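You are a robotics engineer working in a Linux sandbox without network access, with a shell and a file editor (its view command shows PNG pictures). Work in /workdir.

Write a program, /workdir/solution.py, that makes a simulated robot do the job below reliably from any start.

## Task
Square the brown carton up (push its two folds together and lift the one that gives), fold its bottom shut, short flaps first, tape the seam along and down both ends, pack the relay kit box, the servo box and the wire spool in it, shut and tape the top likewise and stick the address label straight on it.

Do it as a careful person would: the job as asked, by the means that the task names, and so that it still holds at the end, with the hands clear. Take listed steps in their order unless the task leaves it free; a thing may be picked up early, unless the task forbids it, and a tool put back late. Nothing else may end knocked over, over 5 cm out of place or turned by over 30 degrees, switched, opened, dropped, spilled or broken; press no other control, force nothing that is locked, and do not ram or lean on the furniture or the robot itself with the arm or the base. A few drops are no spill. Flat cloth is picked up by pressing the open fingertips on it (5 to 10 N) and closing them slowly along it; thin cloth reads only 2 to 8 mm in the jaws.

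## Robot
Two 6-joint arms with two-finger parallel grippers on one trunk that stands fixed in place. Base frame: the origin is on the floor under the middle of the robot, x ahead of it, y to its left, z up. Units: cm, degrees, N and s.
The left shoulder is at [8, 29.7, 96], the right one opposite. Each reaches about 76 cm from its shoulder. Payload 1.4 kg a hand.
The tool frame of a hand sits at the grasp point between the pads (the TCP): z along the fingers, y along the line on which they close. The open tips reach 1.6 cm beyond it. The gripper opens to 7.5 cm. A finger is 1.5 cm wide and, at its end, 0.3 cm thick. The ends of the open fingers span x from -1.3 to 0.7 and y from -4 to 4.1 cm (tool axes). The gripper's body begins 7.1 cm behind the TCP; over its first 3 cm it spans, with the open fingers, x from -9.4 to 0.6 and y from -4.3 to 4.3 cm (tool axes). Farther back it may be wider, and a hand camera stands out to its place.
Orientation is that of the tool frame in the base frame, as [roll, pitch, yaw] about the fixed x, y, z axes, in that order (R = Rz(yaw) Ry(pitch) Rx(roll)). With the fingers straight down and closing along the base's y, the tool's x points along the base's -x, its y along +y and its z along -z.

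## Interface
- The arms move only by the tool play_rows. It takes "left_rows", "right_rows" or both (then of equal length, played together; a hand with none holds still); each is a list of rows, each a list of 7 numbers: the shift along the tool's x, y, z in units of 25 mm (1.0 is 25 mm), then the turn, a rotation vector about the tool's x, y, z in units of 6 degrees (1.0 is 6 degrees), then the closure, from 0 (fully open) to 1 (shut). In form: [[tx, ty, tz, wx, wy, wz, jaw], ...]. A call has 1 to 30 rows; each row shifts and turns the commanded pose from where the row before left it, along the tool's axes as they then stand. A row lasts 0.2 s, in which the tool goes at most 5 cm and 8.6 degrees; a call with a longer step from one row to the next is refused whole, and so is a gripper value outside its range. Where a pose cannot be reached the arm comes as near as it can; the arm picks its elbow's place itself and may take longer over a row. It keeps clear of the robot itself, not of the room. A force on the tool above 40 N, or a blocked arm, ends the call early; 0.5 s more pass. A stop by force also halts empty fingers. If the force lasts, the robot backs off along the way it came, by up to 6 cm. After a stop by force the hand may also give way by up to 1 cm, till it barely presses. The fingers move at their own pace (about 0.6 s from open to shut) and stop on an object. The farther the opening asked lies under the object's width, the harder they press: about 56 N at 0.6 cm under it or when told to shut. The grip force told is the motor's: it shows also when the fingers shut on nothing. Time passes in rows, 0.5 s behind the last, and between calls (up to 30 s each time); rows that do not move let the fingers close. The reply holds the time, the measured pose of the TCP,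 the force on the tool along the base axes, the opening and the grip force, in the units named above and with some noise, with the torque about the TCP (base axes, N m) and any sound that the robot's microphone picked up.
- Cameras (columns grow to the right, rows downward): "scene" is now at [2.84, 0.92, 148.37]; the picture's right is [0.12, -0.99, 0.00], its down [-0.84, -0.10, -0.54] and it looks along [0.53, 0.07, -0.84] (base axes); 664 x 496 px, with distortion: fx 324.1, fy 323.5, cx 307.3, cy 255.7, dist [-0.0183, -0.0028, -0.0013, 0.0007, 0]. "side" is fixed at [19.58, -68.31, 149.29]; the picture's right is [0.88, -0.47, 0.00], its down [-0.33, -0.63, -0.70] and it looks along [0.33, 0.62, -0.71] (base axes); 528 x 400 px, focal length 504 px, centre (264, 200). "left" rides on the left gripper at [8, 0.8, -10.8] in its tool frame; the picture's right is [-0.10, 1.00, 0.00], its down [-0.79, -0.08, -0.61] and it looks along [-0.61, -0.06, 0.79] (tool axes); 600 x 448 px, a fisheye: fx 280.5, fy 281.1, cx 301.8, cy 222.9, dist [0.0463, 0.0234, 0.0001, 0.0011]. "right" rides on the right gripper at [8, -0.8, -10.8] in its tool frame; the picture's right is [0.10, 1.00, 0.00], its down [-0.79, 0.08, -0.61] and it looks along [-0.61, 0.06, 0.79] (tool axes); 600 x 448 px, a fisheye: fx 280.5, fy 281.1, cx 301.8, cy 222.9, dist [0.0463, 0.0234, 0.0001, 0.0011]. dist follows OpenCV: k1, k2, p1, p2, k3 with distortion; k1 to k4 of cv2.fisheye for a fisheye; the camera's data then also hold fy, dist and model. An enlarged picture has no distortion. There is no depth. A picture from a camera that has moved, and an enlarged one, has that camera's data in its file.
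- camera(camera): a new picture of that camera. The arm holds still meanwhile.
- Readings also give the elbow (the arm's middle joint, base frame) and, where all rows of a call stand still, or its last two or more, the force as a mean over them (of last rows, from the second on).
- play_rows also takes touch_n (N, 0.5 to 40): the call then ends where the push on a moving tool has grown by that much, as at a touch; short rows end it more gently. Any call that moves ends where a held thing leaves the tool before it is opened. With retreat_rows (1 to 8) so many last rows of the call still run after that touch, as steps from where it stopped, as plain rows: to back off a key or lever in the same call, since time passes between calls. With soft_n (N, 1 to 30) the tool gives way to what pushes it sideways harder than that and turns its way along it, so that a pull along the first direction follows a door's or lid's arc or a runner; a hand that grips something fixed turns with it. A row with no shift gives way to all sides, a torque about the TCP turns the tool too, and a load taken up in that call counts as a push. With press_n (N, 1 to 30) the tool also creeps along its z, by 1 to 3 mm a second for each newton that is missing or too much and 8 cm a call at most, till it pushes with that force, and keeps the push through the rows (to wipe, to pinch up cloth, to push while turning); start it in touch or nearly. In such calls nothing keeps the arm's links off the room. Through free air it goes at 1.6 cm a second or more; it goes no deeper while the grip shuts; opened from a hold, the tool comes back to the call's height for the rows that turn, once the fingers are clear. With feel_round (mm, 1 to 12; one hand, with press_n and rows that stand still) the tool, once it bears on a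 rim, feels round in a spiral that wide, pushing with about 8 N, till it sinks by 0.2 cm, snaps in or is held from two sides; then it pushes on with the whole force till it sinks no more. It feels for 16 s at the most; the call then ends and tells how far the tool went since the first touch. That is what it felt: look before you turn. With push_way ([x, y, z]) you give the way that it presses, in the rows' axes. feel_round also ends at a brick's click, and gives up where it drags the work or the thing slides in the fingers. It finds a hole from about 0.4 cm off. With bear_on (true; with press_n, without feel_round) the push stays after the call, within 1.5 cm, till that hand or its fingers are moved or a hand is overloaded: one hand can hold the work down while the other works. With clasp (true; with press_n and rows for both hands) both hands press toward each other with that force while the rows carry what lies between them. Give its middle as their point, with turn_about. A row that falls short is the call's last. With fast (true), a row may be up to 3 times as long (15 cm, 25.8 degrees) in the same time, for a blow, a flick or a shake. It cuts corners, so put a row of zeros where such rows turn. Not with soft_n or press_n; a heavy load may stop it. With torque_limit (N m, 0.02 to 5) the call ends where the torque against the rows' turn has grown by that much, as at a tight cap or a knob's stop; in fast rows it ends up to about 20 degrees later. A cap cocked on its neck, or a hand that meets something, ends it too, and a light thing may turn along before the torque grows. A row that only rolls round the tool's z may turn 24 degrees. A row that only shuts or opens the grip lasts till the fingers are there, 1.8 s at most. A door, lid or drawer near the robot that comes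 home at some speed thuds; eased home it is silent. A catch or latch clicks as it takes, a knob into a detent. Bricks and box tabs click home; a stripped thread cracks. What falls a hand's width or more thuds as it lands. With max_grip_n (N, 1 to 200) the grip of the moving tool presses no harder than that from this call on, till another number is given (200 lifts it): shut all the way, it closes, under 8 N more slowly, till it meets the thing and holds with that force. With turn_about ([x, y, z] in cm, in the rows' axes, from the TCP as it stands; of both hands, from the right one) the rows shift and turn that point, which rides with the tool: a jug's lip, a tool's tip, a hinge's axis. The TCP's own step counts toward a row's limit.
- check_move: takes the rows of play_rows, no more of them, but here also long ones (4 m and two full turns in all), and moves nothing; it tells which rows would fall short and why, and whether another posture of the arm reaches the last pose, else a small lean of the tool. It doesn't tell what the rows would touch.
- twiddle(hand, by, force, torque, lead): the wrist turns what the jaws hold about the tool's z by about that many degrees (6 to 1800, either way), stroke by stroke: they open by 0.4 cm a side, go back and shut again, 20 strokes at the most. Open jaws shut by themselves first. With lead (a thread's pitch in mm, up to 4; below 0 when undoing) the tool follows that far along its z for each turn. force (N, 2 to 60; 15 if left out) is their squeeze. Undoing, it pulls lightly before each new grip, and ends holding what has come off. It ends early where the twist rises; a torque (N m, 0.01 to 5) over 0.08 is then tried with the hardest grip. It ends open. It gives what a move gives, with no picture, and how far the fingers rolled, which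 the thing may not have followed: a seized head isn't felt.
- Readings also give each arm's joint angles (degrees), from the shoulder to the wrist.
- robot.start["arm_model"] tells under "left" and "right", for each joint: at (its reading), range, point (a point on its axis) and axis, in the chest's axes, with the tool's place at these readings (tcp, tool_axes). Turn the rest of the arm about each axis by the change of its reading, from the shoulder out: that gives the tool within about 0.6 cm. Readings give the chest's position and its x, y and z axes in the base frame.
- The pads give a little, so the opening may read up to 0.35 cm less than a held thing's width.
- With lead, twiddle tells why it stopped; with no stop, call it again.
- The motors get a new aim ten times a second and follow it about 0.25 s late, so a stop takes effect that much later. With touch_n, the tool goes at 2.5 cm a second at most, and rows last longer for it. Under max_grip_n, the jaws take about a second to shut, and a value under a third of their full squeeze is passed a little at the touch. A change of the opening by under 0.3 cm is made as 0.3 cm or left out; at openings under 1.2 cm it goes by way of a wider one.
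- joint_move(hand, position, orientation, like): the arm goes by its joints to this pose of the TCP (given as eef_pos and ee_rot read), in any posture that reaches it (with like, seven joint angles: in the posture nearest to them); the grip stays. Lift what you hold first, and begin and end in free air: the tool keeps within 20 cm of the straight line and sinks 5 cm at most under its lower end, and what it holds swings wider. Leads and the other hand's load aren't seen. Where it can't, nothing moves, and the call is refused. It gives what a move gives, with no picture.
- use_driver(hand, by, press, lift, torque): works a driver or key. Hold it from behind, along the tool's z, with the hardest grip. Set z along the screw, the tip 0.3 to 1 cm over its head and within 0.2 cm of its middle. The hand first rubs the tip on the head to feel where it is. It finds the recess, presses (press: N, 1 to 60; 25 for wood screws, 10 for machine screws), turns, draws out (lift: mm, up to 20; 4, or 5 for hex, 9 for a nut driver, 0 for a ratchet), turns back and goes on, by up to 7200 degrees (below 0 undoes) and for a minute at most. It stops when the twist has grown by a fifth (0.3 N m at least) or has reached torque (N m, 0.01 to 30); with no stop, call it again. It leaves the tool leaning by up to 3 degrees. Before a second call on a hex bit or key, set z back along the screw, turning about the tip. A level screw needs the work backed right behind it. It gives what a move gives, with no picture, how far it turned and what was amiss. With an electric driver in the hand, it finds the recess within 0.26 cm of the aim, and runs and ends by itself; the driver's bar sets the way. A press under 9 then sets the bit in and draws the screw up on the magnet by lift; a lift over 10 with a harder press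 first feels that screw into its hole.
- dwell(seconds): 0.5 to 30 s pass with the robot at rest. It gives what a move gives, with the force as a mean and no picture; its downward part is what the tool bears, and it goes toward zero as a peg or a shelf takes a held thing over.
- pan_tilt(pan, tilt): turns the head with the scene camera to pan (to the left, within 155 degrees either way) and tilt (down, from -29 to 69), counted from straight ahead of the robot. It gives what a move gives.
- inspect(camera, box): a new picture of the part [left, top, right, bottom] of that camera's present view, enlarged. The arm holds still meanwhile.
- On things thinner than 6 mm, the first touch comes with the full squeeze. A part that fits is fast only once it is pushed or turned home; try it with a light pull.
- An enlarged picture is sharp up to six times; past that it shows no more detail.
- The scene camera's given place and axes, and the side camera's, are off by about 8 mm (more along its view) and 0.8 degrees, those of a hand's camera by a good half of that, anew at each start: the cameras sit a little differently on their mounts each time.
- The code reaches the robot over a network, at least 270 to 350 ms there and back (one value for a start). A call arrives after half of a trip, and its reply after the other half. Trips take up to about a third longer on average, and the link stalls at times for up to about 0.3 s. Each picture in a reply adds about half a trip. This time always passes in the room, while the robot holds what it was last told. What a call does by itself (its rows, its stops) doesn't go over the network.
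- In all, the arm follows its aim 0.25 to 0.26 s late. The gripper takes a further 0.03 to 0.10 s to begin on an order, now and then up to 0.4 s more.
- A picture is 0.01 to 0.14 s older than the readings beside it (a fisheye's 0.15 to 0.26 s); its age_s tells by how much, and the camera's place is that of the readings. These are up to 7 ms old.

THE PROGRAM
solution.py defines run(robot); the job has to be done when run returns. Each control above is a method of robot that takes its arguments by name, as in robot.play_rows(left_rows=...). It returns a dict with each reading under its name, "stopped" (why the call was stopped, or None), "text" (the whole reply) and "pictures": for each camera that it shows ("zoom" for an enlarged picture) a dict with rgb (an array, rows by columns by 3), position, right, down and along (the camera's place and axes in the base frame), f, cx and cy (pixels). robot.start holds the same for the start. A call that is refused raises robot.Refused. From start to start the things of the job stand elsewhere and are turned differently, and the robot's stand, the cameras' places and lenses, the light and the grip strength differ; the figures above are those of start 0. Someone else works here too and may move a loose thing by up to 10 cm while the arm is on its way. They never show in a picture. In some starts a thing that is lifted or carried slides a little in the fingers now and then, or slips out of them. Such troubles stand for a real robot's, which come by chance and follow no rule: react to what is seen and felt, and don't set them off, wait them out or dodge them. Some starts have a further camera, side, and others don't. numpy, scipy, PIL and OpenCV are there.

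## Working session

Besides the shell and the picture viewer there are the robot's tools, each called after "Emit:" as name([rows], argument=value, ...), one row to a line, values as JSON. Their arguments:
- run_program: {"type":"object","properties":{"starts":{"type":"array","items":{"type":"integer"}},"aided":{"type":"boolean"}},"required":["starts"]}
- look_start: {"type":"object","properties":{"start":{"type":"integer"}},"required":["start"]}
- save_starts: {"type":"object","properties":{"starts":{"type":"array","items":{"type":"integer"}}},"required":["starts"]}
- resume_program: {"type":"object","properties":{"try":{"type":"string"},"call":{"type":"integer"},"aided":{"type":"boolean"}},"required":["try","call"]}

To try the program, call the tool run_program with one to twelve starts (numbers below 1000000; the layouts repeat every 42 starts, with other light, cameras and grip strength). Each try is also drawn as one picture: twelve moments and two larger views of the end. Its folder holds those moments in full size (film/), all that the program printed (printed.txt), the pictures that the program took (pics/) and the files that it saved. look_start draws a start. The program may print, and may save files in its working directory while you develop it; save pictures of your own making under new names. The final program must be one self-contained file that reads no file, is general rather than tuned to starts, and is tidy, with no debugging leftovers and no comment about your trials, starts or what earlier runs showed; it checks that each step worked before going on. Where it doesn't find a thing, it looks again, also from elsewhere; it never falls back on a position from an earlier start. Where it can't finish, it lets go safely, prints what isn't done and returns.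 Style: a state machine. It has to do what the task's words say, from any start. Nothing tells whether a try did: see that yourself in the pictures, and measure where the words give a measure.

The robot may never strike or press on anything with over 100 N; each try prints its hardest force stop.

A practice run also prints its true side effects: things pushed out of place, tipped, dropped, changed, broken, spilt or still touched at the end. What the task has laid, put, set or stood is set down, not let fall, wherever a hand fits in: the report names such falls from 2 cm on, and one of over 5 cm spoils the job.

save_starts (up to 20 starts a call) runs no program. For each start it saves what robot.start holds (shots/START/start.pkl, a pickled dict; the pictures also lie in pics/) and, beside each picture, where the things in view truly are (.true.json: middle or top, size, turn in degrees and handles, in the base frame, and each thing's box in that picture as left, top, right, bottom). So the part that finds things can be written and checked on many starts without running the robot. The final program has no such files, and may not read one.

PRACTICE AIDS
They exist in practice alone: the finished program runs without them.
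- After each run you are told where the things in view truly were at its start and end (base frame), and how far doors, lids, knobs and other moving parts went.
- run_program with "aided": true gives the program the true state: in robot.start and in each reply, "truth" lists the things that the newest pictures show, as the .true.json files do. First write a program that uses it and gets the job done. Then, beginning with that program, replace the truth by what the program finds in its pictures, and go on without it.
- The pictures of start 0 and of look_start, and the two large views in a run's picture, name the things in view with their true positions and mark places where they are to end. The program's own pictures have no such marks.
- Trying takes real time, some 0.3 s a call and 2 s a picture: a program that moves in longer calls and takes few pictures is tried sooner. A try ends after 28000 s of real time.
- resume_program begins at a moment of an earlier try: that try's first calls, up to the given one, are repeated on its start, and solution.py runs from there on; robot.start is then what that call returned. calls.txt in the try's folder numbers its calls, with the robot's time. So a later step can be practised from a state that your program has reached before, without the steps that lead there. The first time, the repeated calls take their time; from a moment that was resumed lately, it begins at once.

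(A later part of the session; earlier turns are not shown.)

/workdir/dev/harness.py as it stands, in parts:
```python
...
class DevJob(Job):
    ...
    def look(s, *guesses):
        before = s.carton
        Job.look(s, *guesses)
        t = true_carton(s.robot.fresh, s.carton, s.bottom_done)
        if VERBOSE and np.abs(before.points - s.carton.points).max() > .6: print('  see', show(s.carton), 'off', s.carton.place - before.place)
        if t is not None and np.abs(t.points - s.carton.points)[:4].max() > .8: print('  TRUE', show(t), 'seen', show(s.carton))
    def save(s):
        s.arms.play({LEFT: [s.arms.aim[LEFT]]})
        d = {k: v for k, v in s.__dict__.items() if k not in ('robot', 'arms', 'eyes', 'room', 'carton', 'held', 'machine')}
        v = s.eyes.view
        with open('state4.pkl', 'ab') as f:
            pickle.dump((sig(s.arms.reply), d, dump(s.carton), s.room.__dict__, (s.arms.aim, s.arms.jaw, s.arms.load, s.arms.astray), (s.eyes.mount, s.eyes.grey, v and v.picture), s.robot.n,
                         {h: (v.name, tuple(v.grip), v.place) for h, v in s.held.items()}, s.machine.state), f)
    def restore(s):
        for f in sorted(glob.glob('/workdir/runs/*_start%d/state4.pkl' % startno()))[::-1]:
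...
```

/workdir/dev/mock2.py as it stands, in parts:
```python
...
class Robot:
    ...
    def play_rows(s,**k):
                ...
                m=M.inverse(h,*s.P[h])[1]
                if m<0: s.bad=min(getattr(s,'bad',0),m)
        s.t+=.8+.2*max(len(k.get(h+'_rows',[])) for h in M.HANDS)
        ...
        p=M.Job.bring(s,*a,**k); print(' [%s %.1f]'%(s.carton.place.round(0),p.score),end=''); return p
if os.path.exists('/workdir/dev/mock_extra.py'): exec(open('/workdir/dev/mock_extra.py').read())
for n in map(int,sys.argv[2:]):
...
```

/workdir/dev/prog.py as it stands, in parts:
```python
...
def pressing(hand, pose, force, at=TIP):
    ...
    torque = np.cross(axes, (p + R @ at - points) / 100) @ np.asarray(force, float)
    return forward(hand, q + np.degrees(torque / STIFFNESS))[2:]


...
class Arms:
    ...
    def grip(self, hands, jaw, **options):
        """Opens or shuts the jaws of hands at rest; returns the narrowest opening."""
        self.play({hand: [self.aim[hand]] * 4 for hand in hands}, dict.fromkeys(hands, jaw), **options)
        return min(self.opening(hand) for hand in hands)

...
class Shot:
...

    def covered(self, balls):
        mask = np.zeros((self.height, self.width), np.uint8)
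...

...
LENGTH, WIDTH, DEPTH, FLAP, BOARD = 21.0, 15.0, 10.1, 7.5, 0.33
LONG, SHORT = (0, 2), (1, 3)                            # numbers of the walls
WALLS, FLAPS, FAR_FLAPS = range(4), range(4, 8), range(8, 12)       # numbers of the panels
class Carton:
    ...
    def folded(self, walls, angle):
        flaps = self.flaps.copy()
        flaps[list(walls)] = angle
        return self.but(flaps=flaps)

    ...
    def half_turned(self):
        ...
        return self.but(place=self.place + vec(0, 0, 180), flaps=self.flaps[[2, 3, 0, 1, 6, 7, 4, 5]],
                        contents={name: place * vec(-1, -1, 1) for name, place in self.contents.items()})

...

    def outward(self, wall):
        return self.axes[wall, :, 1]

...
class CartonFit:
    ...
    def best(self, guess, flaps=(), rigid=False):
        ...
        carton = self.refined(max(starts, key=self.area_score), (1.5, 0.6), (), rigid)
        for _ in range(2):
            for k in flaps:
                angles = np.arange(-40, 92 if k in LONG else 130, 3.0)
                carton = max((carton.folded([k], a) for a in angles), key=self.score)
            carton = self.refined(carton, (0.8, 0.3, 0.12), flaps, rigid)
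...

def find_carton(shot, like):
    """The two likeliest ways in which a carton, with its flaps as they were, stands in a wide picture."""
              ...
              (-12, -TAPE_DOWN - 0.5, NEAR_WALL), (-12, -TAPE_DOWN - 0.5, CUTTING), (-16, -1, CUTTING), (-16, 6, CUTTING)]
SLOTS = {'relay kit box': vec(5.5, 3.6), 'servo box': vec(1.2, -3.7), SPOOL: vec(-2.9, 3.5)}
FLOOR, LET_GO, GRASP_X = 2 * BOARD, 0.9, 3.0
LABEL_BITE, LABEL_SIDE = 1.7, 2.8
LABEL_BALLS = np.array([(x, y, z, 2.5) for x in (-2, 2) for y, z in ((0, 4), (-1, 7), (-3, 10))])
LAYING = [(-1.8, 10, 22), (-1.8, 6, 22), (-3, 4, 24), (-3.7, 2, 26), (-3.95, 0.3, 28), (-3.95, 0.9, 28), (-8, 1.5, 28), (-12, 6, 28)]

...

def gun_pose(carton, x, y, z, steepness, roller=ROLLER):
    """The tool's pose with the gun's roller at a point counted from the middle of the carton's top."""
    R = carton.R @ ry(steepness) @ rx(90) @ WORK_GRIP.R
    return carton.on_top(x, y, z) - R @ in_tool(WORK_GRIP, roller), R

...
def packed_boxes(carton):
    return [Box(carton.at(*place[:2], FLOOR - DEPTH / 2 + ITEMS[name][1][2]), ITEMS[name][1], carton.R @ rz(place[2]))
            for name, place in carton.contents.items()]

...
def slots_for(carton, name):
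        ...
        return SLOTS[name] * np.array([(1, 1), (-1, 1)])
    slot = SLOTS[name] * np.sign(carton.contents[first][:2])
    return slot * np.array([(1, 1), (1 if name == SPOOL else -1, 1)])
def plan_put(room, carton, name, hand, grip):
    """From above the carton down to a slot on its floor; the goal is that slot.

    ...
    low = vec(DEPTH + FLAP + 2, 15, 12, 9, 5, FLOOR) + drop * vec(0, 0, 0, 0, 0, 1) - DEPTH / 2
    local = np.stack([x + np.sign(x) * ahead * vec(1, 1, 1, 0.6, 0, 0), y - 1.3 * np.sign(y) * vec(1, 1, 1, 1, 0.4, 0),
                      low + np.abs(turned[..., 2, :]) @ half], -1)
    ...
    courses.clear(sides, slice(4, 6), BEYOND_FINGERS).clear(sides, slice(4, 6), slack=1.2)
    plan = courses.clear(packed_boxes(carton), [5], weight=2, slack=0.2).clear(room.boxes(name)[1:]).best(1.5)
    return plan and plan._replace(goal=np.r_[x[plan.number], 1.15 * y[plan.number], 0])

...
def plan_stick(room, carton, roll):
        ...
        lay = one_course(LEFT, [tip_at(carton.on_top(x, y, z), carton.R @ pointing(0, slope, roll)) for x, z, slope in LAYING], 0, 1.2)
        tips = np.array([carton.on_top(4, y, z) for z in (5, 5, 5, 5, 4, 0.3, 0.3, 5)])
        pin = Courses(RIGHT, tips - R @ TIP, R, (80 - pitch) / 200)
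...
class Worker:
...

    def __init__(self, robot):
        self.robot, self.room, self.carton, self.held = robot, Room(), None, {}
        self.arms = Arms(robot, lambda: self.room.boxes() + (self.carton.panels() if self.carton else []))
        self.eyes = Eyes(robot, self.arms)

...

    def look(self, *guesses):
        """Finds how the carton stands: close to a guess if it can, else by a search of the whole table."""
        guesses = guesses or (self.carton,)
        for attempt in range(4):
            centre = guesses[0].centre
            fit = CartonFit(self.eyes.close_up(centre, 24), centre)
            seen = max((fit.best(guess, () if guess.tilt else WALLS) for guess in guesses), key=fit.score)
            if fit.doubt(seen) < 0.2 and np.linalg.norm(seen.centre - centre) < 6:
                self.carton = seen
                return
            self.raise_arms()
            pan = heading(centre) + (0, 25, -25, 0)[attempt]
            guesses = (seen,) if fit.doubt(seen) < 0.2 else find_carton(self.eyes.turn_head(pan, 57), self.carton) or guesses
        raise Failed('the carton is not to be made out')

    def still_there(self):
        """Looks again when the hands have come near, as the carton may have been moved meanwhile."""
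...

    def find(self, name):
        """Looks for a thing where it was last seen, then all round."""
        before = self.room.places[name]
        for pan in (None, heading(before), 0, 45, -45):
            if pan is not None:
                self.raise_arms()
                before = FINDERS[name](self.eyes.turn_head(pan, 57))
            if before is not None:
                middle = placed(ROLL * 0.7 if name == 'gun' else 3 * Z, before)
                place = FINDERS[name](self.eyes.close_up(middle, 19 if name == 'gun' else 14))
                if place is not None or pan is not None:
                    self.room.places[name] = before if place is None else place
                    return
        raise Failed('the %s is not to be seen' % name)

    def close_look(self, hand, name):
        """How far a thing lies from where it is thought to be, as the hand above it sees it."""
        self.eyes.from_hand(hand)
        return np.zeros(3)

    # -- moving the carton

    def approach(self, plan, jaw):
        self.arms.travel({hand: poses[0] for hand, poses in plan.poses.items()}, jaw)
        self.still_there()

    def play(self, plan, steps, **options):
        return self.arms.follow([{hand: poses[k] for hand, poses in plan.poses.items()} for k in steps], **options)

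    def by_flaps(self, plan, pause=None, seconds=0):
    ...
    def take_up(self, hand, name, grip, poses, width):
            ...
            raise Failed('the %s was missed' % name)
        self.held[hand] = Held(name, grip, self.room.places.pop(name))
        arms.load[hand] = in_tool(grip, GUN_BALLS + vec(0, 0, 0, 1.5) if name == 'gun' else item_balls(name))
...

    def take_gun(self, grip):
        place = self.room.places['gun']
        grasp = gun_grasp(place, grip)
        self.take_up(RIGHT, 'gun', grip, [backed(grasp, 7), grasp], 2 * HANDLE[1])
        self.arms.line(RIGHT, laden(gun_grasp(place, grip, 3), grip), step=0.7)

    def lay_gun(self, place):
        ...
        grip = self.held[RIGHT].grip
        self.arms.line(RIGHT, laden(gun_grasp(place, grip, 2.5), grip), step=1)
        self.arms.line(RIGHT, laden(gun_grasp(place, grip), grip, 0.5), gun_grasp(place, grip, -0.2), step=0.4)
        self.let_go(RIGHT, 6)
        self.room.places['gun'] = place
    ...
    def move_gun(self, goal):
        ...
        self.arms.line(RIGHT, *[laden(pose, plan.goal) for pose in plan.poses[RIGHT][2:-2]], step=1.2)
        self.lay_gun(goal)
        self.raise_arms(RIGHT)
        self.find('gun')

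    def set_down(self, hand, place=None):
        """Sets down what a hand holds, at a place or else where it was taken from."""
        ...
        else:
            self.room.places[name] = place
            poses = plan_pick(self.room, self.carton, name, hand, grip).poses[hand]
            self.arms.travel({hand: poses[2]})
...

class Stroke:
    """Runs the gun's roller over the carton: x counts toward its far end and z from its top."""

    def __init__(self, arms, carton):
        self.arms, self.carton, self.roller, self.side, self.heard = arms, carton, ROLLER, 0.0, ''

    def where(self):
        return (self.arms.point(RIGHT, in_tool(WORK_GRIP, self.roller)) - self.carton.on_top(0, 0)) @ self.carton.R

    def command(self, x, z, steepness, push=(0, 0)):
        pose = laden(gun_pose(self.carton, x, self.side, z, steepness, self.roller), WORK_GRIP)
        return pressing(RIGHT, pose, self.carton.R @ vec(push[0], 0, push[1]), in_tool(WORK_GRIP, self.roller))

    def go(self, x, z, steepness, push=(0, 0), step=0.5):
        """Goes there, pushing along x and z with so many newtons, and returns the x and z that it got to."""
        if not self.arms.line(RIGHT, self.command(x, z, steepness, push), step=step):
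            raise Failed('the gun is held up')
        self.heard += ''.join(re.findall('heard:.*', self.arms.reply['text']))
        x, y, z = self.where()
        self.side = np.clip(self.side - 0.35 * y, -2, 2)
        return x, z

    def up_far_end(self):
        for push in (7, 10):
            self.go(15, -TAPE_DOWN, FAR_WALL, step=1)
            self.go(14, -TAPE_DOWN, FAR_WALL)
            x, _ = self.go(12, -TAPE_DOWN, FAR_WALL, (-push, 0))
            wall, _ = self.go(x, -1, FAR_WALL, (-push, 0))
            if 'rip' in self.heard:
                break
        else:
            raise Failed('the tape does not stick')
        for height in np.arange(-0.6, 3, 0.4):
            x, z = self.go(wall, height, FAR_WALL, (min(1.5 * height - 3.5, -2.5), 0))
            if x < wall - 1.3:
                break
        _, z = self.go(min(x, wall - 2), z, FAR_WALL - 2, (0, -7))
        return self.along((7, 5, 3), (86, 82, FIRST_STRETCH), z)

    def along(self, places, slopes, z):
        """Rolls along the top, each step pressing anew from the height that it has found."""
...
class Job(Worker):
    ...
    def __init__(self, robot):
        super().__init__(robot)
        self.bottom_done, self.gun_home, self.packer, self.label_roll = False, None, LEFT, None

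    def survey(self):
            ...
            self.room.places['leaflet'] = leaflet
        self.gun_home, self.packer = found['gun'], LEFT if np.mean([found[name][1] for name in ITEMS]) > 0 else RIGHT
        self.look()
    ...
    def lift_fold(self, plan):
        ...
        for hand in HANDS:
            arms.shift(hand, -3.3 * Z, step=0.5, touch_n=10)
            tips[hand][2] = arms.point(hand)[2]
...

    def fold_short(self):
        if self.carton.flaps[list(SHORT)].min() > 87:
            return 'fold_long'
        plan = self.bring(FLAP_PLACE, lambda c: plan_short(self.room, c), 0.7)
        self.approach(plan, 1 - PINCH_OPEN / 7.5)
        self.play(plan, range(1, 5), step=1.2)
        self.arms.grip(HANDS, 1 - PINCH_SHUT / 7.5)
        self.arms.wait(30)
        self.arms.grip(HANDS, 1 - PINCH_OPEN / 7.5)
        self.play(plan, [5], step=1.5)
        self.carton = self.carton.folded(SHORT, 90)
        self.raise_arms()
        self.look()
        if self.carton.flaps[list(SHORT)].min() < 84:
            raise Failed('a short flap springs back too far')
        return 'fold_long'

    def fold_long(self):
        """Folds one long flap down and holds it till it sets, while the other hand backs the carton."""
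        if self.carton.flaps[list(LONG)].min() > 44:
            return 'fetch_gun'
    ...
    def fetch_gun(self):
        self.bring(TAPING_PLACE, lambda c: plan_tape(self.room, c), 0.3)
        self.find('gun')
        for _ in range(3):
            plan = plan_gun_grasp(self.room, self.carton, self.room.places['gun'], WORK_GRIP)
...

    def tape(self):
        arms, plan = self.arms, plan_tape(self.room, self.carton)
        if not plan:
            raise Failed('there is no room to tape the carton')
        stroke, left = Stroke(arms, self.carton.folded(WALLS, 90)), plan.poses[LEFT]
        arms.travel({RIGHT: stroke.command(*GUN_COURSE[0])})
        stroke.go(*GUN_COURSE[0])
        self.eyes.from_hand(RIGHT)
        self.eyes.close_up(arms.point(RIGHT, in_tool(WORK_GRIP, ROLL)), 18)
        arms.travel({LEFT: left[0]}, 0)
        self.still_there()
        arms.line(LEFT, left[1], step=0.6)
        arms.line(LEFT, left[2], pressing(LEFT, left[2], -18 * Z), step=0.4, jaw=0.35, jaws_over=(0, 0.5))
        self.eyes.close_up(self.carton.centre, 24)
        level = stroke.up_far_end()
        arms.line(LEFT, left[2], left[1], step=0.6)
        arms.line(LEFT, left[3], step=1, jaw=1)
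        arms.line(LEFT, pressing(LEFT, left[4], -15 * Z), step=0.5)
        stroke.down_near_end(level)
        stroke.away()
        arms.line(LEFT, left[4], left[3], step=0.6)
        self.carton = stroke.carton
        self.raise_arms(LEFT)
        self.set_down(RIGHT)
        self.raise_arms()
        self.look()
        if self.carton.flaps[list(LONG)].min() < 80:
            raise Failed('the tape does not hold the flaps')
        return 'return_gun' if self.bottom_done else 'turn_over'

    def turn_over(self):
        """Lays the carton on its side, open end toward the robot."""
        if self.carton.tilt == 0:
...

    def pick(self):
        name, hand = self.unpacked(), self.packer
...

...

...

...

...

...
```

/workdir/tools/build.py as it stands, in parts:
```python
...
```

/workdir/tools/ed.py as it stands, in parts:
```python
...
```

```bash
cd /workdir; PYTHONPATH=tools python3 - <<'EOF'
from ed import *
# ---- slots as resting places
sub('h_tools',"vec(5.5, 3.6), 'servo box': vec(1.2, -3.7), SPOOL: vec(-2.9, 3.5)}","vec(5.5, 4.2), 'servo box': vec(1.2, -4.3), SPOOL: vec(-2.9, 4.1)}")
sub('h_tools',"y - 1.3 * np.sign(y) * vec(1, 1, 1, 1, 0.4, 0),","y - np.sign(y) * vec(1.9, 1.9, 1.9, 1.9, 1.1, 0.6),")
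sub('h_tools',"""    plan = courses.clear(packed_boxes(carton), [5], weight=2, slack=0.2).clear(room.boxes(name)[1:]).best(1.5)
    return plan and plan._replace(goal=np.r_[x[plan.number], 1.15 * y[plan.number], 0])""",
"""    return courses.clear(packed_boxes(carton), [5], weight=2, slack=0.2).clear(room.boxes(name)[1:]).best(1.5)""")
sub('h_tools',"a slot on its floor; the goal is that slot.","a slot on its floor.")
sub('h_tools',"""    return [Box(carton.at(*place[:2], FLOOR - DEPTH / 2 + ITEMS[name][1][2]), ITEMS[name][1], carton.R @ rz(place[2]))
            for name, place in carton.contents.items()]""","""    return [Box(carton.at(*place, FLOOR - DEPTH / 2 + ITEMS[name][1][2]), ITEMS[name][1], carton.R)
            for name, place in carton.contents.items()]""")
sub('h_tools',"np.sign(carton.contents[first][:2])","np.where(carton.contents[first] < 0, -1, 1)")
sub('e_carton',"place * vec(-1, -1, 1) for","-place for")
sub('h_tools',"FLOOR, LET_GO, GRASP_X = 2 * BOARD, 0.9, 3.0","LET_GO, GRASP_X = 0.9, 3.0")
sub('h_tools',"LABEL_BITE, LABEL_SIDE = 1.7, 2.8","LABEL_BITE, LABEL_SIDE = 1.7, 2.6")
sub('e_carton',"LONG, SHORT = (0, 2), (1, 3)   ","FLOOR = 2 * BOARD\nLONG, SHORT = [0, 2], [1, 3]   ")
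sub('e_carton',"flaps[list(walls)] = angle","flaps[walls] = angle")
sub('e_carton',"""    def outward(self, wall):""",'''    def loose_flaps(self):
        """The flaps whose angles show from above."""
        if self.tilt or self.flaps[LONG].min() > 80:
            return ()
        return LONG if self.flaps[LONG].max() > 30 else WALLS

    def outward(self, wall):''')
sub('e_fit',"""def find_carton(""",'''def find_inside(shot, carton, name):
    """Where a thing's colour shows within the carton, in the carton's axes."""
    colour, half = ITEMS[name]
    local = np.stack(grid(np.arange(-10, 10.1, 0.5), np.arange(-7, 7.1, 0.5), [FLOOR + 2 * half[2] - DEPTH / 2]), -1)
    seen = local[shot.sample(shot.colour(colour), carton.centre + local @ carton.R.T, 0) > 0]
    return seen[:, :2].mean(0) if len(seen) > 12 else None


def taped_share(shot, carton):
    """The share of the seam that is covered with tape."""
    points = np.array([[carton.on_top(x, y) for y in (-1.2, -0.6, 0, 0.6, 1.2)] for x in np.arange(-9.5, 9.6, 0.5)])
    return np.mean(shot.sample(shot.colour('tape'), points).mean(1) > 0.5)


def find_stuck_label(shot, carton):
    """The label's place (x, y, heading) on the carton's top, in the carton's axes."""
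    level = carton.on_top(0, 0)[2]
    radius = 0.45 * shot.scale(carton.centre)
    paper = shot.outline([carton.hull()]) & (shot.red - shot.blue < 0.22) & (shot.light > -0.3)
    fits = [shot.fit(blob, cuboid(LABEL, (level - TABLE) * Z), range(0, 180, 15))
            for blob in shot.blobs(opened(closed(paper, radius), 2 * radius), 60, 120, level)]
    place = best_of(fits, 0.5)
    return None if place is None else np.r_[(place - carton.place)[:2] @ carton.R[:2, :2], wrap(place[2] - carton.place[2], 180)]


def find_carton(''')

# ---- arms
sub('c_motion',"""        self.play({hand: [self.aim[hand]] * 4 for hand in hands}, dict.fromkeys(hands, jaw), **options)
        return""","""        for _ in range(2):
            if self.play({hand: [self.aim[hand]] * 4 for hand in hands}, dict.fromkeys(hands, jaw), **options):
                break
        return""")

# ---- worker
between('j_worker','    def __init__(self, robot):','        self.arms = Arms(','''    def __init__(self, robot):
        self.robot, self.room, self.carton, self.held = robot, Room(), None, {}
        self.gun_home, self.doubted = None, np.zeros(3)
''')
between('j_worker','    def look(self, *guesses):','    def still_there','''    def look(self, *guesses):
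        """Finds how the carton stands, close to a guess if it can, else by a search of the table; returns the picture."""
        guesses = guesses or (self.carton,)
        for attempt in range(4):
            centre = guesses[0].centre
            fit = CartonFit(self.eyes.close_up(centre, 24), centre)
            seen = max((fit.best(guess, guess.loose_flaps()) for guess in guesses), key=fit.score)
            if fit.doubt(seen) < 0.2 and np.linalg.norm(seen.centre - centre) < 6:
                self.carton = seen
                return fit.shot
            self.raise_arms()
            pan = heading(centre) + (0, 25, -25, 0)[attempt]
            guesses = (seen,) if fit.doubt(seen) < 0.2 else find_carton(self.eyes.turn_head(pan, 57), self.carton) or guesses
        raise Failed('the carton is not to be made out')

''')
between('j_worker','    def find(self, name):','    # -- moving the carton','''    def find(self, name):
        """Looks for a thing where it was last seen, then all round."""
        self.raise_arms()
        rough = self.room.places.get(name)
        for pan in (None, 0, 40, -40, 70, -70):
            if pan is not None:
                rough = FINDERS[name](self.eyes.turn_head(pan, 57))
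            if rough is not None:
                middle = placed(ROLL * 0.7 if name == 'gun' else 3 * Z, rough)
                place = FINDERS[name](self.eyes.close_up(middle, 19 if name == 'gun' else 14))
                if place is not None or pan is not None:
                    self.room.places[name] = rough if place is None else place
                    return
        last = self.room.places.get(name)
        if last is None or not self.eyes.turn_head(heading(last), 57).hides(self.carton.hull(), placed(3 * Z, last)):
            raise Failed('the %s is not to be seen' % name)

    def close_look(self, hand, name):
        """How far a thing lies from where it is thought to be, as the hand above it sees it."""
        shot, place = self.eyes.from_hand(hand), self.room.places[name]
        seen = find_handle(shot, place) if name == 'gun' else find_item(shot, name)
        if seen is not None and np.linalg.norm(seen[:2] - place[:2]) < 2.5:
            return np.r_[seen[:2] - place[:2], 0]
        doubted, self.doubted = self.doubted, place
        if np.linalg.norm(doubted[:2] - place[:2]) > 1:
            raise Moved('the %s has been moved' % name)
        return np.zeros(3)

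''')
sub('d_shot',"    def covered(self, balls):",'''    def hides(self, box, point):
        return box.distance(point + np.linspace(0, 1, 60)[:, None] * (self.origin - point)).min() < 4

    def covered(self, balls):''')
sub('j_worker',"""        self.held[hand] = Held(name, grip, self.room.places.pop(name))""","""        self.held[hand] = Held(name, grip, self.room.places.pop(name) + off)""")
sub('j_worker',"""    def take_gun(self, grip):
        place = self.room.places['gun']
        grasp = gun_grasp(place, grip)
        self.take_up(RIGHT, 'gun', grip, [backed(grasp, 7), grasp], 2 * HANDLE[1])
        self.arms.line(RIGHT, laden(gun_grasp(place, grip, 3), grip), step=0.7)
""",'''    def check_hold(self, hand):
        if self.arms.opening(hand) < 1:
            raise Failed('the %s has slipped from the hand' % self.let_go(hand, 7.5).name)

    def take_gun(self, grip):
        place = self.room.places['gun']
        grasp = gun_grasp(place, grip)
        self.take_up(RIGHT, 'gun', grip, [backed(grasp, 7), grasp], 2 * HANDLE[1])
        self.gun_home = place if self.gun_home is None else self.gun_home
        self.arms.line(RIGHT, laden(gun_grasp(self.held[RIGHT].place, grip, 3), grip), step=0.7)
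''')
sub('j_worker',"""        self.arms.line(RIGHT, laden(gun_grasp(place, grip, 2.5), grip), step=1)
""","""        self.arms.line(RIGHT, laden(gun_grasp(place, grip, 2.5), grip), step=1)
        self.check_hold(RIGHT)
""")
sub('j_worker',"""        self.lay_gun(goal)
        self.raise_arms(RIGHT)
""","""        self.lay_gun(goal)
""")
between('j_worker',"            self.room.places[name] = place\n            poses","class Stroke",'''            plan = plan_pick(self.room, self.carton, name, hand, grip, place)
            if not plan:
                raise Failed('there is no room to set the %s down' % name)
            self.arms.travel({hand: plan.poses[hand][2]})
            self.check_hold(hand)
            self.arms.line(hand, plan.poses[hand][1], step=0.7)
            self.let_go(hand, 7.5)
            self.room.places[name] = place
            self.arms.line(hand, plan.poses[hand][0], step=1.5)

    def recover(self):
        """Lifts the hands off the work, sets down what they hold and looks at the carton."""
        for hand in HANDS:
            if self.arms.point(hand)[2] < TABLE + 24:
                self.arms.shift(hand, 8 * Z, step=1)
        for hand in list(self.held):
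            self.check_hold(hand)
            self.set_down(hand)
        self.raise_arms()
        if self.carton:
            self.look()


''')
between('j_worker','class Stroke:',None,'''class Stroke:
    """Runs the gun's roller over the carton: x counts toward its far end and z from its top."""

    def __init__(self, arms, eyes, carton):
        self.arms, self.eyes, self.carton = arms, eyes, carton
        self.side, self.aside, self.heard = 0.0, 0.0, ''        # aside: how far the roller is beside its reading

    def roller(self):
        return self.arms.point(RIGHT, in_tool(WORK_GRIP, ROLLER))

    def sight(self):
        """Sees by how much the roller is off the seam beyond what the arm's readings tell."""
        off = find_roller(self.eyes.close_up(self.roller(), 14), self.roller(), self.arms.pose(RIGHT)[1] @ WORK_GRIP.R[2])
        if off is not None:
            self.side += self.aside - off @ self.carton.R[:, 1]
            self.aside = off @ self.carton.R[:, 1]

    def command(self, x, z, steepness, push=(0, 0)):
        pose = laden(gun_pose(self.carton, x, self.side, z, steepness), WORK_GRIP)
        return pressing(RIGHT, pose, self.carton.R @ vec(push[0], 0, push[1]), in_tool(WORK_GRIP, ROLLER))

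    def go(self, x, z, steepness, push=(0, 0), step=0.5):
        """Goes there, pushing along x and z with so many newtons, and returns the x and z that it got to."""
        if not self.arms.line(RIGHT, self.command(x, z, steepness, push), step=step):
            raise Failed('the gun is held up')
        self.heard += ''.join(re.findall('heard:.*', self.arms.reply['text']))
        x, y, z = (self.roller() - self.carton.on_top(0, 0)) @ self.carton.R
        self.side = np.clip(self.side - 0.35 * np.clip(y + self.aside, -1, 1), -3, 3)
        return x, z

    def up_far_end(self):
        for push in (7, 10):
            self.go(15, -TAPE_DOWN, FAR_WALL, step=1)
            self.go(14, -TAPE_DOWN, FAR_WALL)
            x, _ = self.go(12, -TAPE_DOWN, FAR_WALL, (-push, 0))
            wall, _ = self.go(x, -1, FAR_WALL, (-push, 0))
            if 'rip' in self.heard:
                break
        else:
            raise Failed('the tape does not stick')
        for height in np.arange(-0.6, 3, 0.4):
            x, z = self.go(wall, height, FAR_WALL, (min(1.5 * height - 3.5, -2.5), 0))
            if x < wall - 1.3:
                break
        _, z = self.go(min(x, wall - 2), z, FAR_WALL - 2, (0, -7))
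        z = self.along([7], [86], z)
        self.sight()
        return self.along((5, 3), (82, FIRST_STRETCH), z)

    def along(self, places, slopes, z):
        """Rolls along the top, each step pressing anew from the height that it has found."""
        for x, steepness in zip(places, slopes):
            _, z = self.go(x, z, steepness, (0, -8), 0.7)
        return z

    def down_near_end(self, z):
        level, edge = self.along(np.linspace(1, -7, 5), np.linspace(FIRST_STRETCH, NEAR_WALL, 6)[1:], z), -7
        for along in np.arange(-8, -16, -0.5):
            x, z = self.go(along, level, NEAR_WALL, (0, -8 if along > -10 else -7))
            edge = x if z > level - 0.25 else edge
            if z < level - 0.8:
                break
        for push in (7, 10):
            self.go(edge - 2.4, level - 2.6, NEAR_WALL)
            self.heard = ''
            wall, _ = self.go(edge - 1.6, level - 2.8, NEAR_WALL, (push, 0))
            self.go(wall, level - 1.7 - TAPE_DOWN, NEAR_WALL, (push, 0))
            if 'rip' in self.heard:
                break
        stuck = 'rip' in self.heard
        for steepness in (40, 48, CUTTING, CUTTING + 8):
            if 'snap' not in self.heard:
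                self.go(wall, level - 1.7 - TAPE_DOWN, steepness, (5, 0))
        for x, z, steepness in GUN_COURSE[-2:]:
            self.go(x, z, steepness, step=1)
        return stuck and 'snap' in self.heard


''')
sub('h_tools',"""def gun_pose(carton, x, y, z, steepness, roller=ROLLER):""","""def gun_pose(carton, x, y, z, steepness):""")
sub('h_tools',"in_tool(WORK_GRIP, roller), R","in_tool(WORK_GRIP, ROLLER), R")
sub('h_tools',"""        tips = np.array([carton.on_top(4, y, z) for z in (5, 5, 5, 5, 4, 0.3, 0.3, 5)])""",
"""        tips = np.array([carton.on_top(x, y, z) for x, z in PINNING])""")
sub('h_tools',"(-8, 1.5, 28), (-12, 6, 28)]","(-8, 1.5, 28), (-14, 7, 28)]\nPINNING = [(4, 5)] * 4 + [(4, 4), (4, 0.3), (4, 0.3), (1, 0.3)]")

# ---- job
sub('k_job',"self.bottom_done, self.gun_home, self.packer, self.label_roll = False, None, LEFT, None","self.bottom_done, self.packer, self.label_roll = False, LEFT, None")
sub('k_job',"self.gun_home, self.packer = found['gun'], LEFT if","self.packer = LEFT if")
sub('k_job',"arms.shift(hand, -3.3 * Z, step=0.5, touch_n=10)","arms.shift(hand, -3.3 * Z, step=0.3, touch_n=10)")
between('k_job','    def fold_short(self):','    def fold_long','''    def fold_short(self):
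        """Folds both short flaps in and pinches them against their walls till they set."""
        for _ in range(2):
            if self.carton.flaps[SHORT].min() > 85 or self.carton.flaps[LONG].max() > 30:
                return 'fold_long'
            plan = self.bring(FLAP_PLACE, lambda c: plan_short(self.room, c), 0.7)
            self.approach(plan, 1 - PINCH_OPEN / 7.5)
            self.play(plan, range(1, 5), step=1.2)
            self.arms.grip(HANDS, 1 - PINCH_SHUT / 7.5)
            self.arms.wait(30)
            self.arms.grip(HANDS, 1 - PINCH_OPEN / 7.5)
            self.play(plan, [5], step=1.5)
            self.carton = self.carton.folded(SHORT, 90)
            self.raise_arms()
            self.look()
        if self.carton.flaps[SHORT].min() < 75:
            raise Failed('a short flap springs back too far')
        return 'fold_long'

''')
sub('k_job',"if self.carton.flaps[list(LONG)].min() > 44:","if self.carton.flaps[LONG].min() > 44:")
sub('k_job',"""        self.bring(TAPING_PLACE, lambda c: plan_tape(self.room, c), 0.3)
        self.find('gun')
""","""        self.find('gun')
        self.bring(TAPING_PLACE, lambda c: plan_tape(self.room, c), 0.3)
""")
between('k_job','    def tape(self):','    def turn_over','''    def tape(self):
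        """The left hand holds the flaps down while the gun runs up the far end, along the seam and down the near end."""
        arms, plan = self.arms, plan_tape(self.room, self.carton)
        if not plan:
            raise Failed('there is no room to tape the carton')
        shut, left = self.carton.folded(WALLS, 90), plan.poses[LEFT]
        stroke = Stroke(arms, self.eyes, shut)
        arms.travel({RIGHT: stroke.command(*GUN_COURSE[0])})
        self.check_hold(RIGHT)
        stroke.go(*GUN_COURSE[0])
        stroke.sight()
        arms.travel({LEFT: left[0]}, 0)
        self.still_there()
        arms.line(LEFT, left[1], step=0.6)
        arms.line(LEFT, left[2], pressing(LEFT, left[2], -18 * Z), step=0.4, jaw=0.35, jaws_over=(0, 0.5))
        if arms.point(LEFT)[2] > shut.on_top(0, 0)[2] + 2:
            raise Failed('the long flaps do not close')
        level = stroke.up_far_end()
        arms.line(LEFT, left[2], left[1], step=0.6)
        arms.line(LEFT, left[3], step=1, jaw=1)
        arms.line(LEFT, pressing(LEFT, left[4], -15 * Z), step=0.5)
        finished = stroke.down_near_end(level)
        arms.line(LEFT, left[4], left[3], step=0.6)
        self.raise_arms(LEFT)
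        self.set_down(RIGHT)
        self.raise_arms()
        if taped_share(self.look(shut), self.carton) < 0.9 or not finished:
            self.carton = self.carton.folded(LONG, 60)
            raise Failed('the tape is not laid all along')
        return 'return_gun' if self.bottom_done else 'turn_over'

''')
between('k_job','    def pick(self):','    def shift(self)','''    def pick(self):
        name, hand = self.unpacked(), self.packer
        if name is None:
            return 'fold_short'
        self.find(name)
        if not packing_picks(self.room, None, name, hand):
            return 'shift'
        self.carton = self.carton.facing(PACKING_PLACE[hand][2])
        if slots_for(self.carton, name)[0, 1] < 0:
            return 'turn_round'
        plan = self.bring(PACKING_PLACE[hand], lambda c: plan_item(self.room, c, name, hand), 0.3)
        self.take_item(name, plan, plan.goal)
        return 'put'

    def turn_round(self):
        """Turns the carton so that the next slot comes to the side away from the packing arm, where the hand has room."""
        ideals = [PACKING_PLACE[self.packer] + angle * Z for angle in (180, -180, 140, -140, 110, -110)]
        goals = [goal for ideal in ideals for goal in stations(self.room, self.carton, ideal, 0)[:4]]
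        _, plan = first_good(goals, lambda goal: plan_carry(self.room, self.carton, goal))
        if not plan:
            raise Failed('there is no room to turn the carton round')
        self.by_flaps(plan)
        return 'pick'

''')
between('k_job','        self.approach(plan, None)','    # -- finishing','''        self.approach(plan, None)
        self.check_hold(hand)
        self.eyes.from_hand(hand)
        self.play(plan, range(1, 5), step=1)
        self.play(plan, [5], step=0.6)
        self.eyes.from_hand(hand)
        self.let_go(hand, self.arms.opening(hand) + LET_GO)
        self.play(plan, range(4, -1, -1), step=1.2)
        return 'check_in'

    def check_in(self):
        """Looks into the carton for the thing that was handled last."""
        name = self.unpacked()
        self.raise_arms()
        seen = find_inside(self.look(), self.carton, name)
        if seen is not None:
            slot = min(slots_for(self.carton, name), key=lambda slot: np.linalg.norm(slot - seen))
            self.carton = self.carton.but(contents={**self.carton.contents, name: slot if np.linalg.norm(slot - seen) < 3.5 else seen})
        return 'pick'

''')
sub('k_job',"        self.close_look(LEFT, 'label')\n","        self.eyes.from_hand(LEFT)\n")
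between('k_job','        arms.line(RIGHT, right[5], right[7], step=0.5)',None,'''        self.eyes.from_hand(LEFT)
        arms.line(RIGHT, right[5], right[4], step=0.7)
        self.raise_arms(LEFT)
        for x in (0, -4):
            spot = right[5][0] + (x - PINNING[5][0]) * self.carton.R[:, 0], right[5][1]
            arms.line(RIGHT, (spot[0] + 3 * Z, spot[1]), step=1.5)
            arms.line(RIGHT, spot, pressing(RIGHT, spot, -6 * Z), spot, (spot[0] + 3 * Z, spot[1]), step=0.5)
        return 'check_label'

    def check_label(self):
        self.raise_arms()
        label = find_stuck_label(self.look(), self.carton)
        if label is None:
            raise Failed('the label is not to be seen on the carton')
        print('Done.' if abs(label[2]) < 10 else 'Not done: the label is %.0f degrees askew.' % abs(label[2]))
        return None
''')
open('/workdir/src/l_run.py','w').write('''STEP_BACK = {'tape': 'fetch_gun', 'put': 'check_in', 'shift': 'pick', 'turn_round': 'pick', 'fold_long': 'fold_short'}
PATIENCE = 4                                            # failures allowed to a state


class Machine:
    """Runs the states. After a failure it brings the hands to safety and starts that state, or the one before, over."""

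    def __init__(self, job):
        self.job, self.state, self.upset, self.failures = job, 'survey', False, Counter()

    def step(self):
        try:
            if self.upset:
                self.job.recover()
                self.upset = False
            self.state = getattr(self.job, self.state)()
        except Exception as trouble:
            print('%s: %s' % (self.state, trouble))
            key = self.state, self.job.bottom_done
            self.failures[key] += 0.5 if isinstance(trouble, Moved) else 1
            if self.failures[key] >= PATIENCE:
                self.give_up()
            elif not isinstance(trouble, Moved):
                self.state, self.upset = STEP_BACK.get(self.state, self.state), True

    def give_up(self):
        print('Not done: the step "%s" and those after it.' % self.state)
        self.state = None
        for action in (self.job.recover, lambda: self.job.arms.grip(HANDS, 0)):
            try:
                action()
            except Exception as trouble:
                print('While letting go: %s' % trouble)


def run(robot):
    machine = Machine(Job(robot))
    while machine.state:
        machine.step()
''')
EOF
grep -n "list(LONG)\|list(SHORT)\|folded(WALLS\|LONG\b" src/*.py | grep -v "^src/e_carton" | cut -c1-150; python3 tools/build.py
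```

```text
src/e_fit.py:99:                angles = np.arange(-40, 92 if k in LONG else 130, 3.0)
src/h_plans.py:77:    off, lean, flip = grid(np.arange(-4.5, 4.6, 1.5) * (1.5 if wall in LONG else 1), range(-75, 76, 15), (0, 180))
src/h_plans.py:157:    for hand, wall in facing_walls(carton, LONG).items():
src/h_plans.py:163:            flap = carton.folded(LONG, angle).panels([4 + wall])
src/h_tools.py:87:    shut, boxes = carton.folded(WALLS, 90), room.boxes('gun')
src/h_tools.py:96:    straddle.clear(carton.folded(LONG, 50).panels([4, 6]), [0], BEYOND_FINGERS, slack=0.5)
src/k_job.py:142:            if self.carton.flaps[SHORT].min() > 85 or self.carton.flaps[LONG].max() > 30:
src/k_job.py:160:        if self.carton.flaps[LONG].min() > 44:
src/k_job.py:163:        walls, arms = facing_walls(self.carton, LONG), self.arms
src/k_job.py:205:        shut, left = self.carton.folded(WALLS, 90), plan.poses[LEFT]
src/k_job.py:227:            self.carton = self.carton.folded(LONG, 60)
2260 lines
```

```bash
cd /workdir; PYTHONPATH=tools python3 - <<'EOF'
from ed import *
between('l_run','PATIENCE = 4','    def give_up','''PATIENCE, MOST_VISITS = 4, 24                           # failures allowed to a state, and how often it may run at all


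class Machine:
    """Runs the states. After a failure it brings the hands to safety and starts that state, or the one before, over."""

    def __init__(self, job):
        self.job, self.state, self.upset = job, 'survey', False
        self.failures, self.visits = Counter(), Counter()

    def step(self):
        key = self.state, self.job.bottom_done
        self.visits[key] += 1
        if self.failures[key] >= PATIENCE or self.visits[key] > MOST_VISITS:
            return self.give_up()
        try:
            if self.upset:
                self.job.recover()
                self.upset = False
            self.state = getattr(self.job, self.state)()
        except Moved as change:
            print('%s: %s' % (self.state, change))
        except Exception as trouble:
            print('%s: %s' % (self.state, trouble))
            self.failures[key] += 1
            self.state, self.upset = STEP_BACK.get(self.state, self.state), True

''')
s=open('dev/harness.py').read()
s=s.replace('''        Job.look(s, *guesses)
''','''        shot = Job.look(s, *guesses)
''').replace('''print('  TRUE', show(t), 'seen', show(s.carton))
''','''print('  TRUE', show(t), 'seen', show(s.carton))
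        elif t is not None and np.abs(t.flaps - s.carton.flaps)[:4].max() > 4: print('  true flaps', t.flaps[:4].round().astype(int))
        if s.carton.contents or s.machine.state == 'check_in': print('  in', *['%s%s' % (n[:3], np.r_[(np.array(s.robot.fresh[n]['centre']) - s.carton.at(0, 0, -DEPTH / 2)) @ s.carton.R, wrap(s.robot.fresh[n]['yaw'] - s.carton.place[2], 180), s.robot.fresh[n].get('tilt', 0)]) for n in ITEMS if n in s.robot.fresh and np.linalg.norm(s.robot.fresh[n]['centre'] - s.carton.centre) < 12])
        return shot
    def close_look(s, hand, name):
        off = Job.close_look(s, hand, name); print('  close', name[:5], off[:2]); return off
    def bring(s, *a, **k):
        t = time.process_time(); p = Job.bring(s, *a, **k); print('  bring', s.carton.place, '%.1f cpu%.0f' % (p.score, time.process_time() - t)); return p
''')
i=s.index('def run(robot):')
s=s[:i]+'''say = print
def print(*a):
    with open('log.txt', 'a') as f:
        say(*a, file=f)
        if a and re.match(r'\\w+: ', str(a[0])):
            TROUBLES.append(a[0][:70])
            if sys.exc_info()[0] and not issubclass(sys.exc_info()[0], Failed): say(traceback.format_exc()[-1200:], file=f)
import sys
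TROUBLES = []
_go0, _sight0 = Stroke.go, Stroke.sight
def _go1(s, x, z, e, push=(0, 0), step=0.5):
    r = _go0(s, x, z, e, push, step)
    with open('tape.txt', 'a') as f: say('@%d go %.1f %.1f e%d %s sd%.1f m%s' % (s.arms.robot.n, x, z, e, vec(*push), s.side, (s.roller() - s.carton.on_top(0, 0)) @ s.carton.R), *re.findall('heard:(.*)', s.arms.reply['text']), file=f)
    return r
def _sight1(s): _sight0(s); print('  aside %.1f' % s.aside)
Stroke.go, Stroke.sight = _go1, _sight1
def run(robot):
    spy = Spy(robot); spy.job = job = DevJob(spy); job.machine = m = Machine(job)
    if robot.start['time_s'] > 0: job.restore()
    RESUMED(job); t0 = time.time()
    stop = lambda: STOP_AT in (m.state, (m.state, job.bottom_done))
    try:
        while m.state and not stop() and sum(m.failures.values()) <= MAX_FAILS:
            job.save(); print('%s @%d t=%d' % (m.state, spy.n, job.arms.reply['time_s']), *Counter(' '.join(spy.heard).replace(',', '').split()).items()); spy.heard.clear()
            m.step()
    except Exception: print(traceback.format_exc()[-900:])
    job.save(); print('end %s @%d t=%d real=%d cpu=%d' % (m.state, spy.n, job.arms.reply['time_s'], time.time() - t0, time.process_time()), *spy.heard)
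    say('end', m.state, job.bottom_done, TROUBLES[:4])
    if QUIET: robot.pan_tilt(pan=150, tilt=-25)
VERBOSE, STOP_AT, MAX_FAILS, QUIET = True, 'never', 2.9, True
RESUMED = lambda job: None
'''
open('dev/harness.py','w').write(s)
open('dev/mock_extra.py','w').write('''M.print=print
M.taped_share=lambda *a:1; M.find_roller=lambda *a:None; M.find_stuck_label=lambda *a:np.zeros(3)
M.find_inside=lambda shot,c,name: M.slots_for(c,name)[0]
M.Stroke.go=M._go0; M.Stroke.sight=M._sight0
class MockJob(MockJob):
    def look(s,*g): s.carton=g[0] if g else s.carton; s.robot.t+=1.5
    def still_there(s): pass
    def find(s,n): s.raise_arms()
    def close_look(s,*a): return np.zeros(3)
    def check_hold(s,h): pass
    def take_up(s,hand,name,grip,poses,width): s.robot.w=width; M.Job.take_up(s,hand,name,grip,poses,width); s.robot.w=.3
    def __init__(s,r):
        M.Job.__init__(s,r); s.eyes.close_up=s.eyes.from_hand=lambda *a:None
_rep=Robot.rep
def rep(s,stopped=None):
    r=_rep(s,stopped)
    for h in M.HANDS: r[h+'_grip_width']=max(getattr(s,'w',.3),r[h+'_grip_width'])
    return r
Robot.rep=rep
''')
EOF
python3 tools/build.py dev; time python3 dev/mock2.py END 11 18; cat > /tmp/t.py <<'EOF'
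import sys; sys.path.insert(0,'dev')
from t_close import *
print=say
L=load('058_11')
for i,e in enumerate(L):
    if e[0]=='zoom' and e[10]['bottom_done'] and e[8] and e[8][1]==0:
        c=Carton(*e[8]); s=shot_of(e)
        print(i,e[1],[(n[:3],find_inside(s,c,n),((np.array(e[9][n]['centre'])-c.centre)@c.R)[:2] if n in e[9] else None) for n in ITEMS])
for r in ('059_11','060_11','058_11'):
  L=load(r); e=L[6 if r<'061' and r>'059' else 14]; c=Carton(*e[8]); s=shot_of(e); f=CartonFit(s,c.centre); c=f.best(c.folded(WALLS,90)); print(r,e[1],taped_share(s,c),f.doubt(c))
EOF
python3 /tmp/t.py
```

```text
2263 lines
11 | square_up | stand_up | true_up [[ 35.  -6. -92.] 1.7] | fold_short [[ 35.  -6. -92.] 1.8] | fold_long [[ 41. -12. -47.] 1.5] | fold_long [[ 41. -12. -47.] 1.5] | fold_long | fetch_gun [[ 41. -12. -47.] 1.9] | tape | turn_over [[ 44. -12. -91.] 1.7] | stand_up | pick | shift [[ 38.  -6. -92.] 1.9] | pick [[  41.   -3. -131.] 0.7] | put | check_in | pick | turn_round | pick [[  41.   -3. -131.] 1.2] | put | check_in | pick | turn_round | pick [[  41.   -3. -131.] 1.0] | put | check_in | pick | fold_short [[  41.   -3. -131.] 1.2] | fold_long [[ 41. -12. -47.] 1.5] | fold_long [[ 41. -12. -47.] 1.5] | fold_long | fetch_gun [[ 41. -12. -47.] 1.9] | tape REACH-2 | return_gun | peel [[ 41. -12. -47.] 1.7] | stick | check_labelDone.
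  t=1179 cpu=20
18 | square_up | stand_up | true_up [[ 35.  -9. -86.] 1.8] | fold_short [[  35.   -9. -100.] 1.8] | fold_long [[ 38. -12. -48.] 1.6] | fold_long [[ 38. -12. -48.] 1.6] | fold_long | fetch_gun [[ 38. -12. -48.] 1.9] | tape | turn_over [[ 44.  -9. -89.] 1.3] | stand_up | pick [[  35.  -12. -139.] 0.7] | put | check_in | pick | turn_round | pick [[  38.   -3. -132.] 1.2] | put | check_in | pick | turn_round | pick [[  35.   -3. -132.] 0.9] | put | check_in | pick | fold_short [[  35.   -3. -132.] 1.8] | fold_long [[ 38. -15. -50.] 1.8] | fold_long [[ 38. -15. -50.] 1.8] | fold_long | fetch_gun [[ 38. -15. -50.] 1.9] | tape REACH-2 | return_gun | peel [[ 38. -15. -50.] 1.7] | stick | check_labelDone.
  t=1140 cpu=21
20 stand_up [('rel', None, array([-30.7,  11.4])), ('ser', None, array([-22.8,  -8.3])), ('wir', None, array([-32.,   0.]))]
22 pick [('rel', None, array([-30.6,   8.6])), ('ser', None, array([-21.7, -10.7])), ('wir', None, array([-31.3,  -2.8]))]
24 pick [('rel', None, array([-38.6,   4.5])), ('ser', None, array([-21.7, -10.7])), ('wir', None, array([-31.3,  -2.8]))]
26 pick [('rel', None, array([-38.6,   4.5])), ('ser', None, array([-21.7, -10.7])), ('wir', None, array([-31.3,  -2.8]))]
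27 pick [('rel', None, array([-31.2, -13.3])), ('ser', None, array([ -8.6, -16.5])), ('wir', None, array([-21. , -15.4]))]
29 put [('rel', array([-2.1,  6.6]), array([1.5, 0.4])), ('ser', None, array([ -8.8, -17.8])), ('wir', None, array([-21.3, -17.3]))]
33 put [('rel', array([1.5, 3.2]), array([0.9, 3.7])), ('ser', None, array([ -8.8, -17.8])), ('wir', None, array([-21.3, -17.3]))]
35 pick [('rel', None, array([1. , 2.8])), ('ser', None, array([ -7.3, -19.3])), ('wir', None, array([-19.7, -19.6]))]
38 put [('rel', array([1.8, 2.3]), array([1. , 2.8])), ('ser', None, array([-4. ,  0.4])), ('wir', None, array([-19.7, -19.6]))]
42 put [('rel', array([1.9, 1.5]), array([1.3, 1.9])), ('ser', array([-4.1, -3.3]), array([-4.4, -4.7])), ('wir', None, array([-19.7, -19.6]))]
44 pick [('rel', None, array([1.1, 3. ])), ('ser', None, array([-4.3, -3.9])), ('wir', None, array([-18.5, -19.9]))]
47 put [('rel', array([2. , 2.3]), array([1.1, 3. ])), ('ser', array([-4.2, -2.4]), array([-4.3, -3.9])), ('wir', array([-2. ,  5.6]), array([ 4.1, -0.3]))]
51 put [('rel', array([1.1, 2.2]), array([0.7, 2.4])), ('ser', array([-4.6, -3.7]), array([-4.9, -4.6])), ('wir', array([ 3.3, -4.1]), array([ 2.9, -4.1]))]
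52 fold_short [('rel', array([0.9, 3.1]), array([1. , 3.4])), ('ser', array([-3.7, -3.2]), array([-4., -4.])), ('wir', array([ 4.2, -2.9]), array([ 3.7, -3. ]))]
53 fold_short [('rel', array([-1.5,  3.3]), array([0.8, 3.3])), ('ser', array([-3.4, -3.2]), array([-4.4, -4. ])), ('wir', None, array([ 3., -3.]))]
54 fold_short [('rel', array([-1.4,  3.2]), array([0.8, 3.3])), ('ser', array([-3.4, -3.2]), array([-4.4, -4. ])), ('wir', None, array([ 3., -3.]))]
059_11 tape 1.0 0.08238787299662684
060_11 tape 0.2564102564102564 0.08264404769972317
058_11 tape 0.358974358974359 0.07522080677089521
real	0m43.822s
user	0m40.004s
sys	0m3.935s
```

```bash
cd /workdir; sed -i "s/if m<0: s.bad=min(getattr(s,'bad',0),m)/if m<0:\n                    s.bad=min(getattr(s,'bad',0),m)\n                    if os.environ.get('WHY'): import traceback; print([(f.name,f.lineno) for f in traceback.extract_stack()[1:-2]],h,M.inverse(h,*s.P[h])[0])/" dev/mock2.py; WHY=1 python3 dev/mock2.py return_gun 11 2>&1 | cut -c1-250 | tail -5
```

```text
11 | square_up | stand_up | true_up [[ 35.  -6. -92.] 1.7] | fold_short [[ 35.  -6. -92.] 1.8] | fold_long [[ 41. -12. -47.] 1.5] | fold_long [[ 41. -12. -47.] 1.5] | fold_long | fetch_gun [[ 41. -12. -47.] 1.9] | tape | turn_over [[ 44. -12. -91.] 1
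[('tape', 2077), ('down_near_end', 1845), ('go', 1802), ('line', 307), ('follow', 304)] right [ 79.2  61.6 136.1 -90.2 149.7 -58.4]
 REACH-2  t=1092 cpu=24
```

```bash
cd /workdir; PYTHONPATH=tools python3 - <<'EOF'
from ed import *
sub('b_arm',"return forward(hand, q + np.degrees(torque / STIFFNESS))[2:]","return forward(hand, np.clip(q + np.degrees(torque / STIFFNESS), *(LIMITS + (2, -2)).T))[2:]")
EOF
python3 tools/build.py dev; /usr/bin/time -f %MKB python3 dev/mock2.py fold_short 11
```

```text
2263 lines
bash: /usr/bin/time: No such file or directory
```

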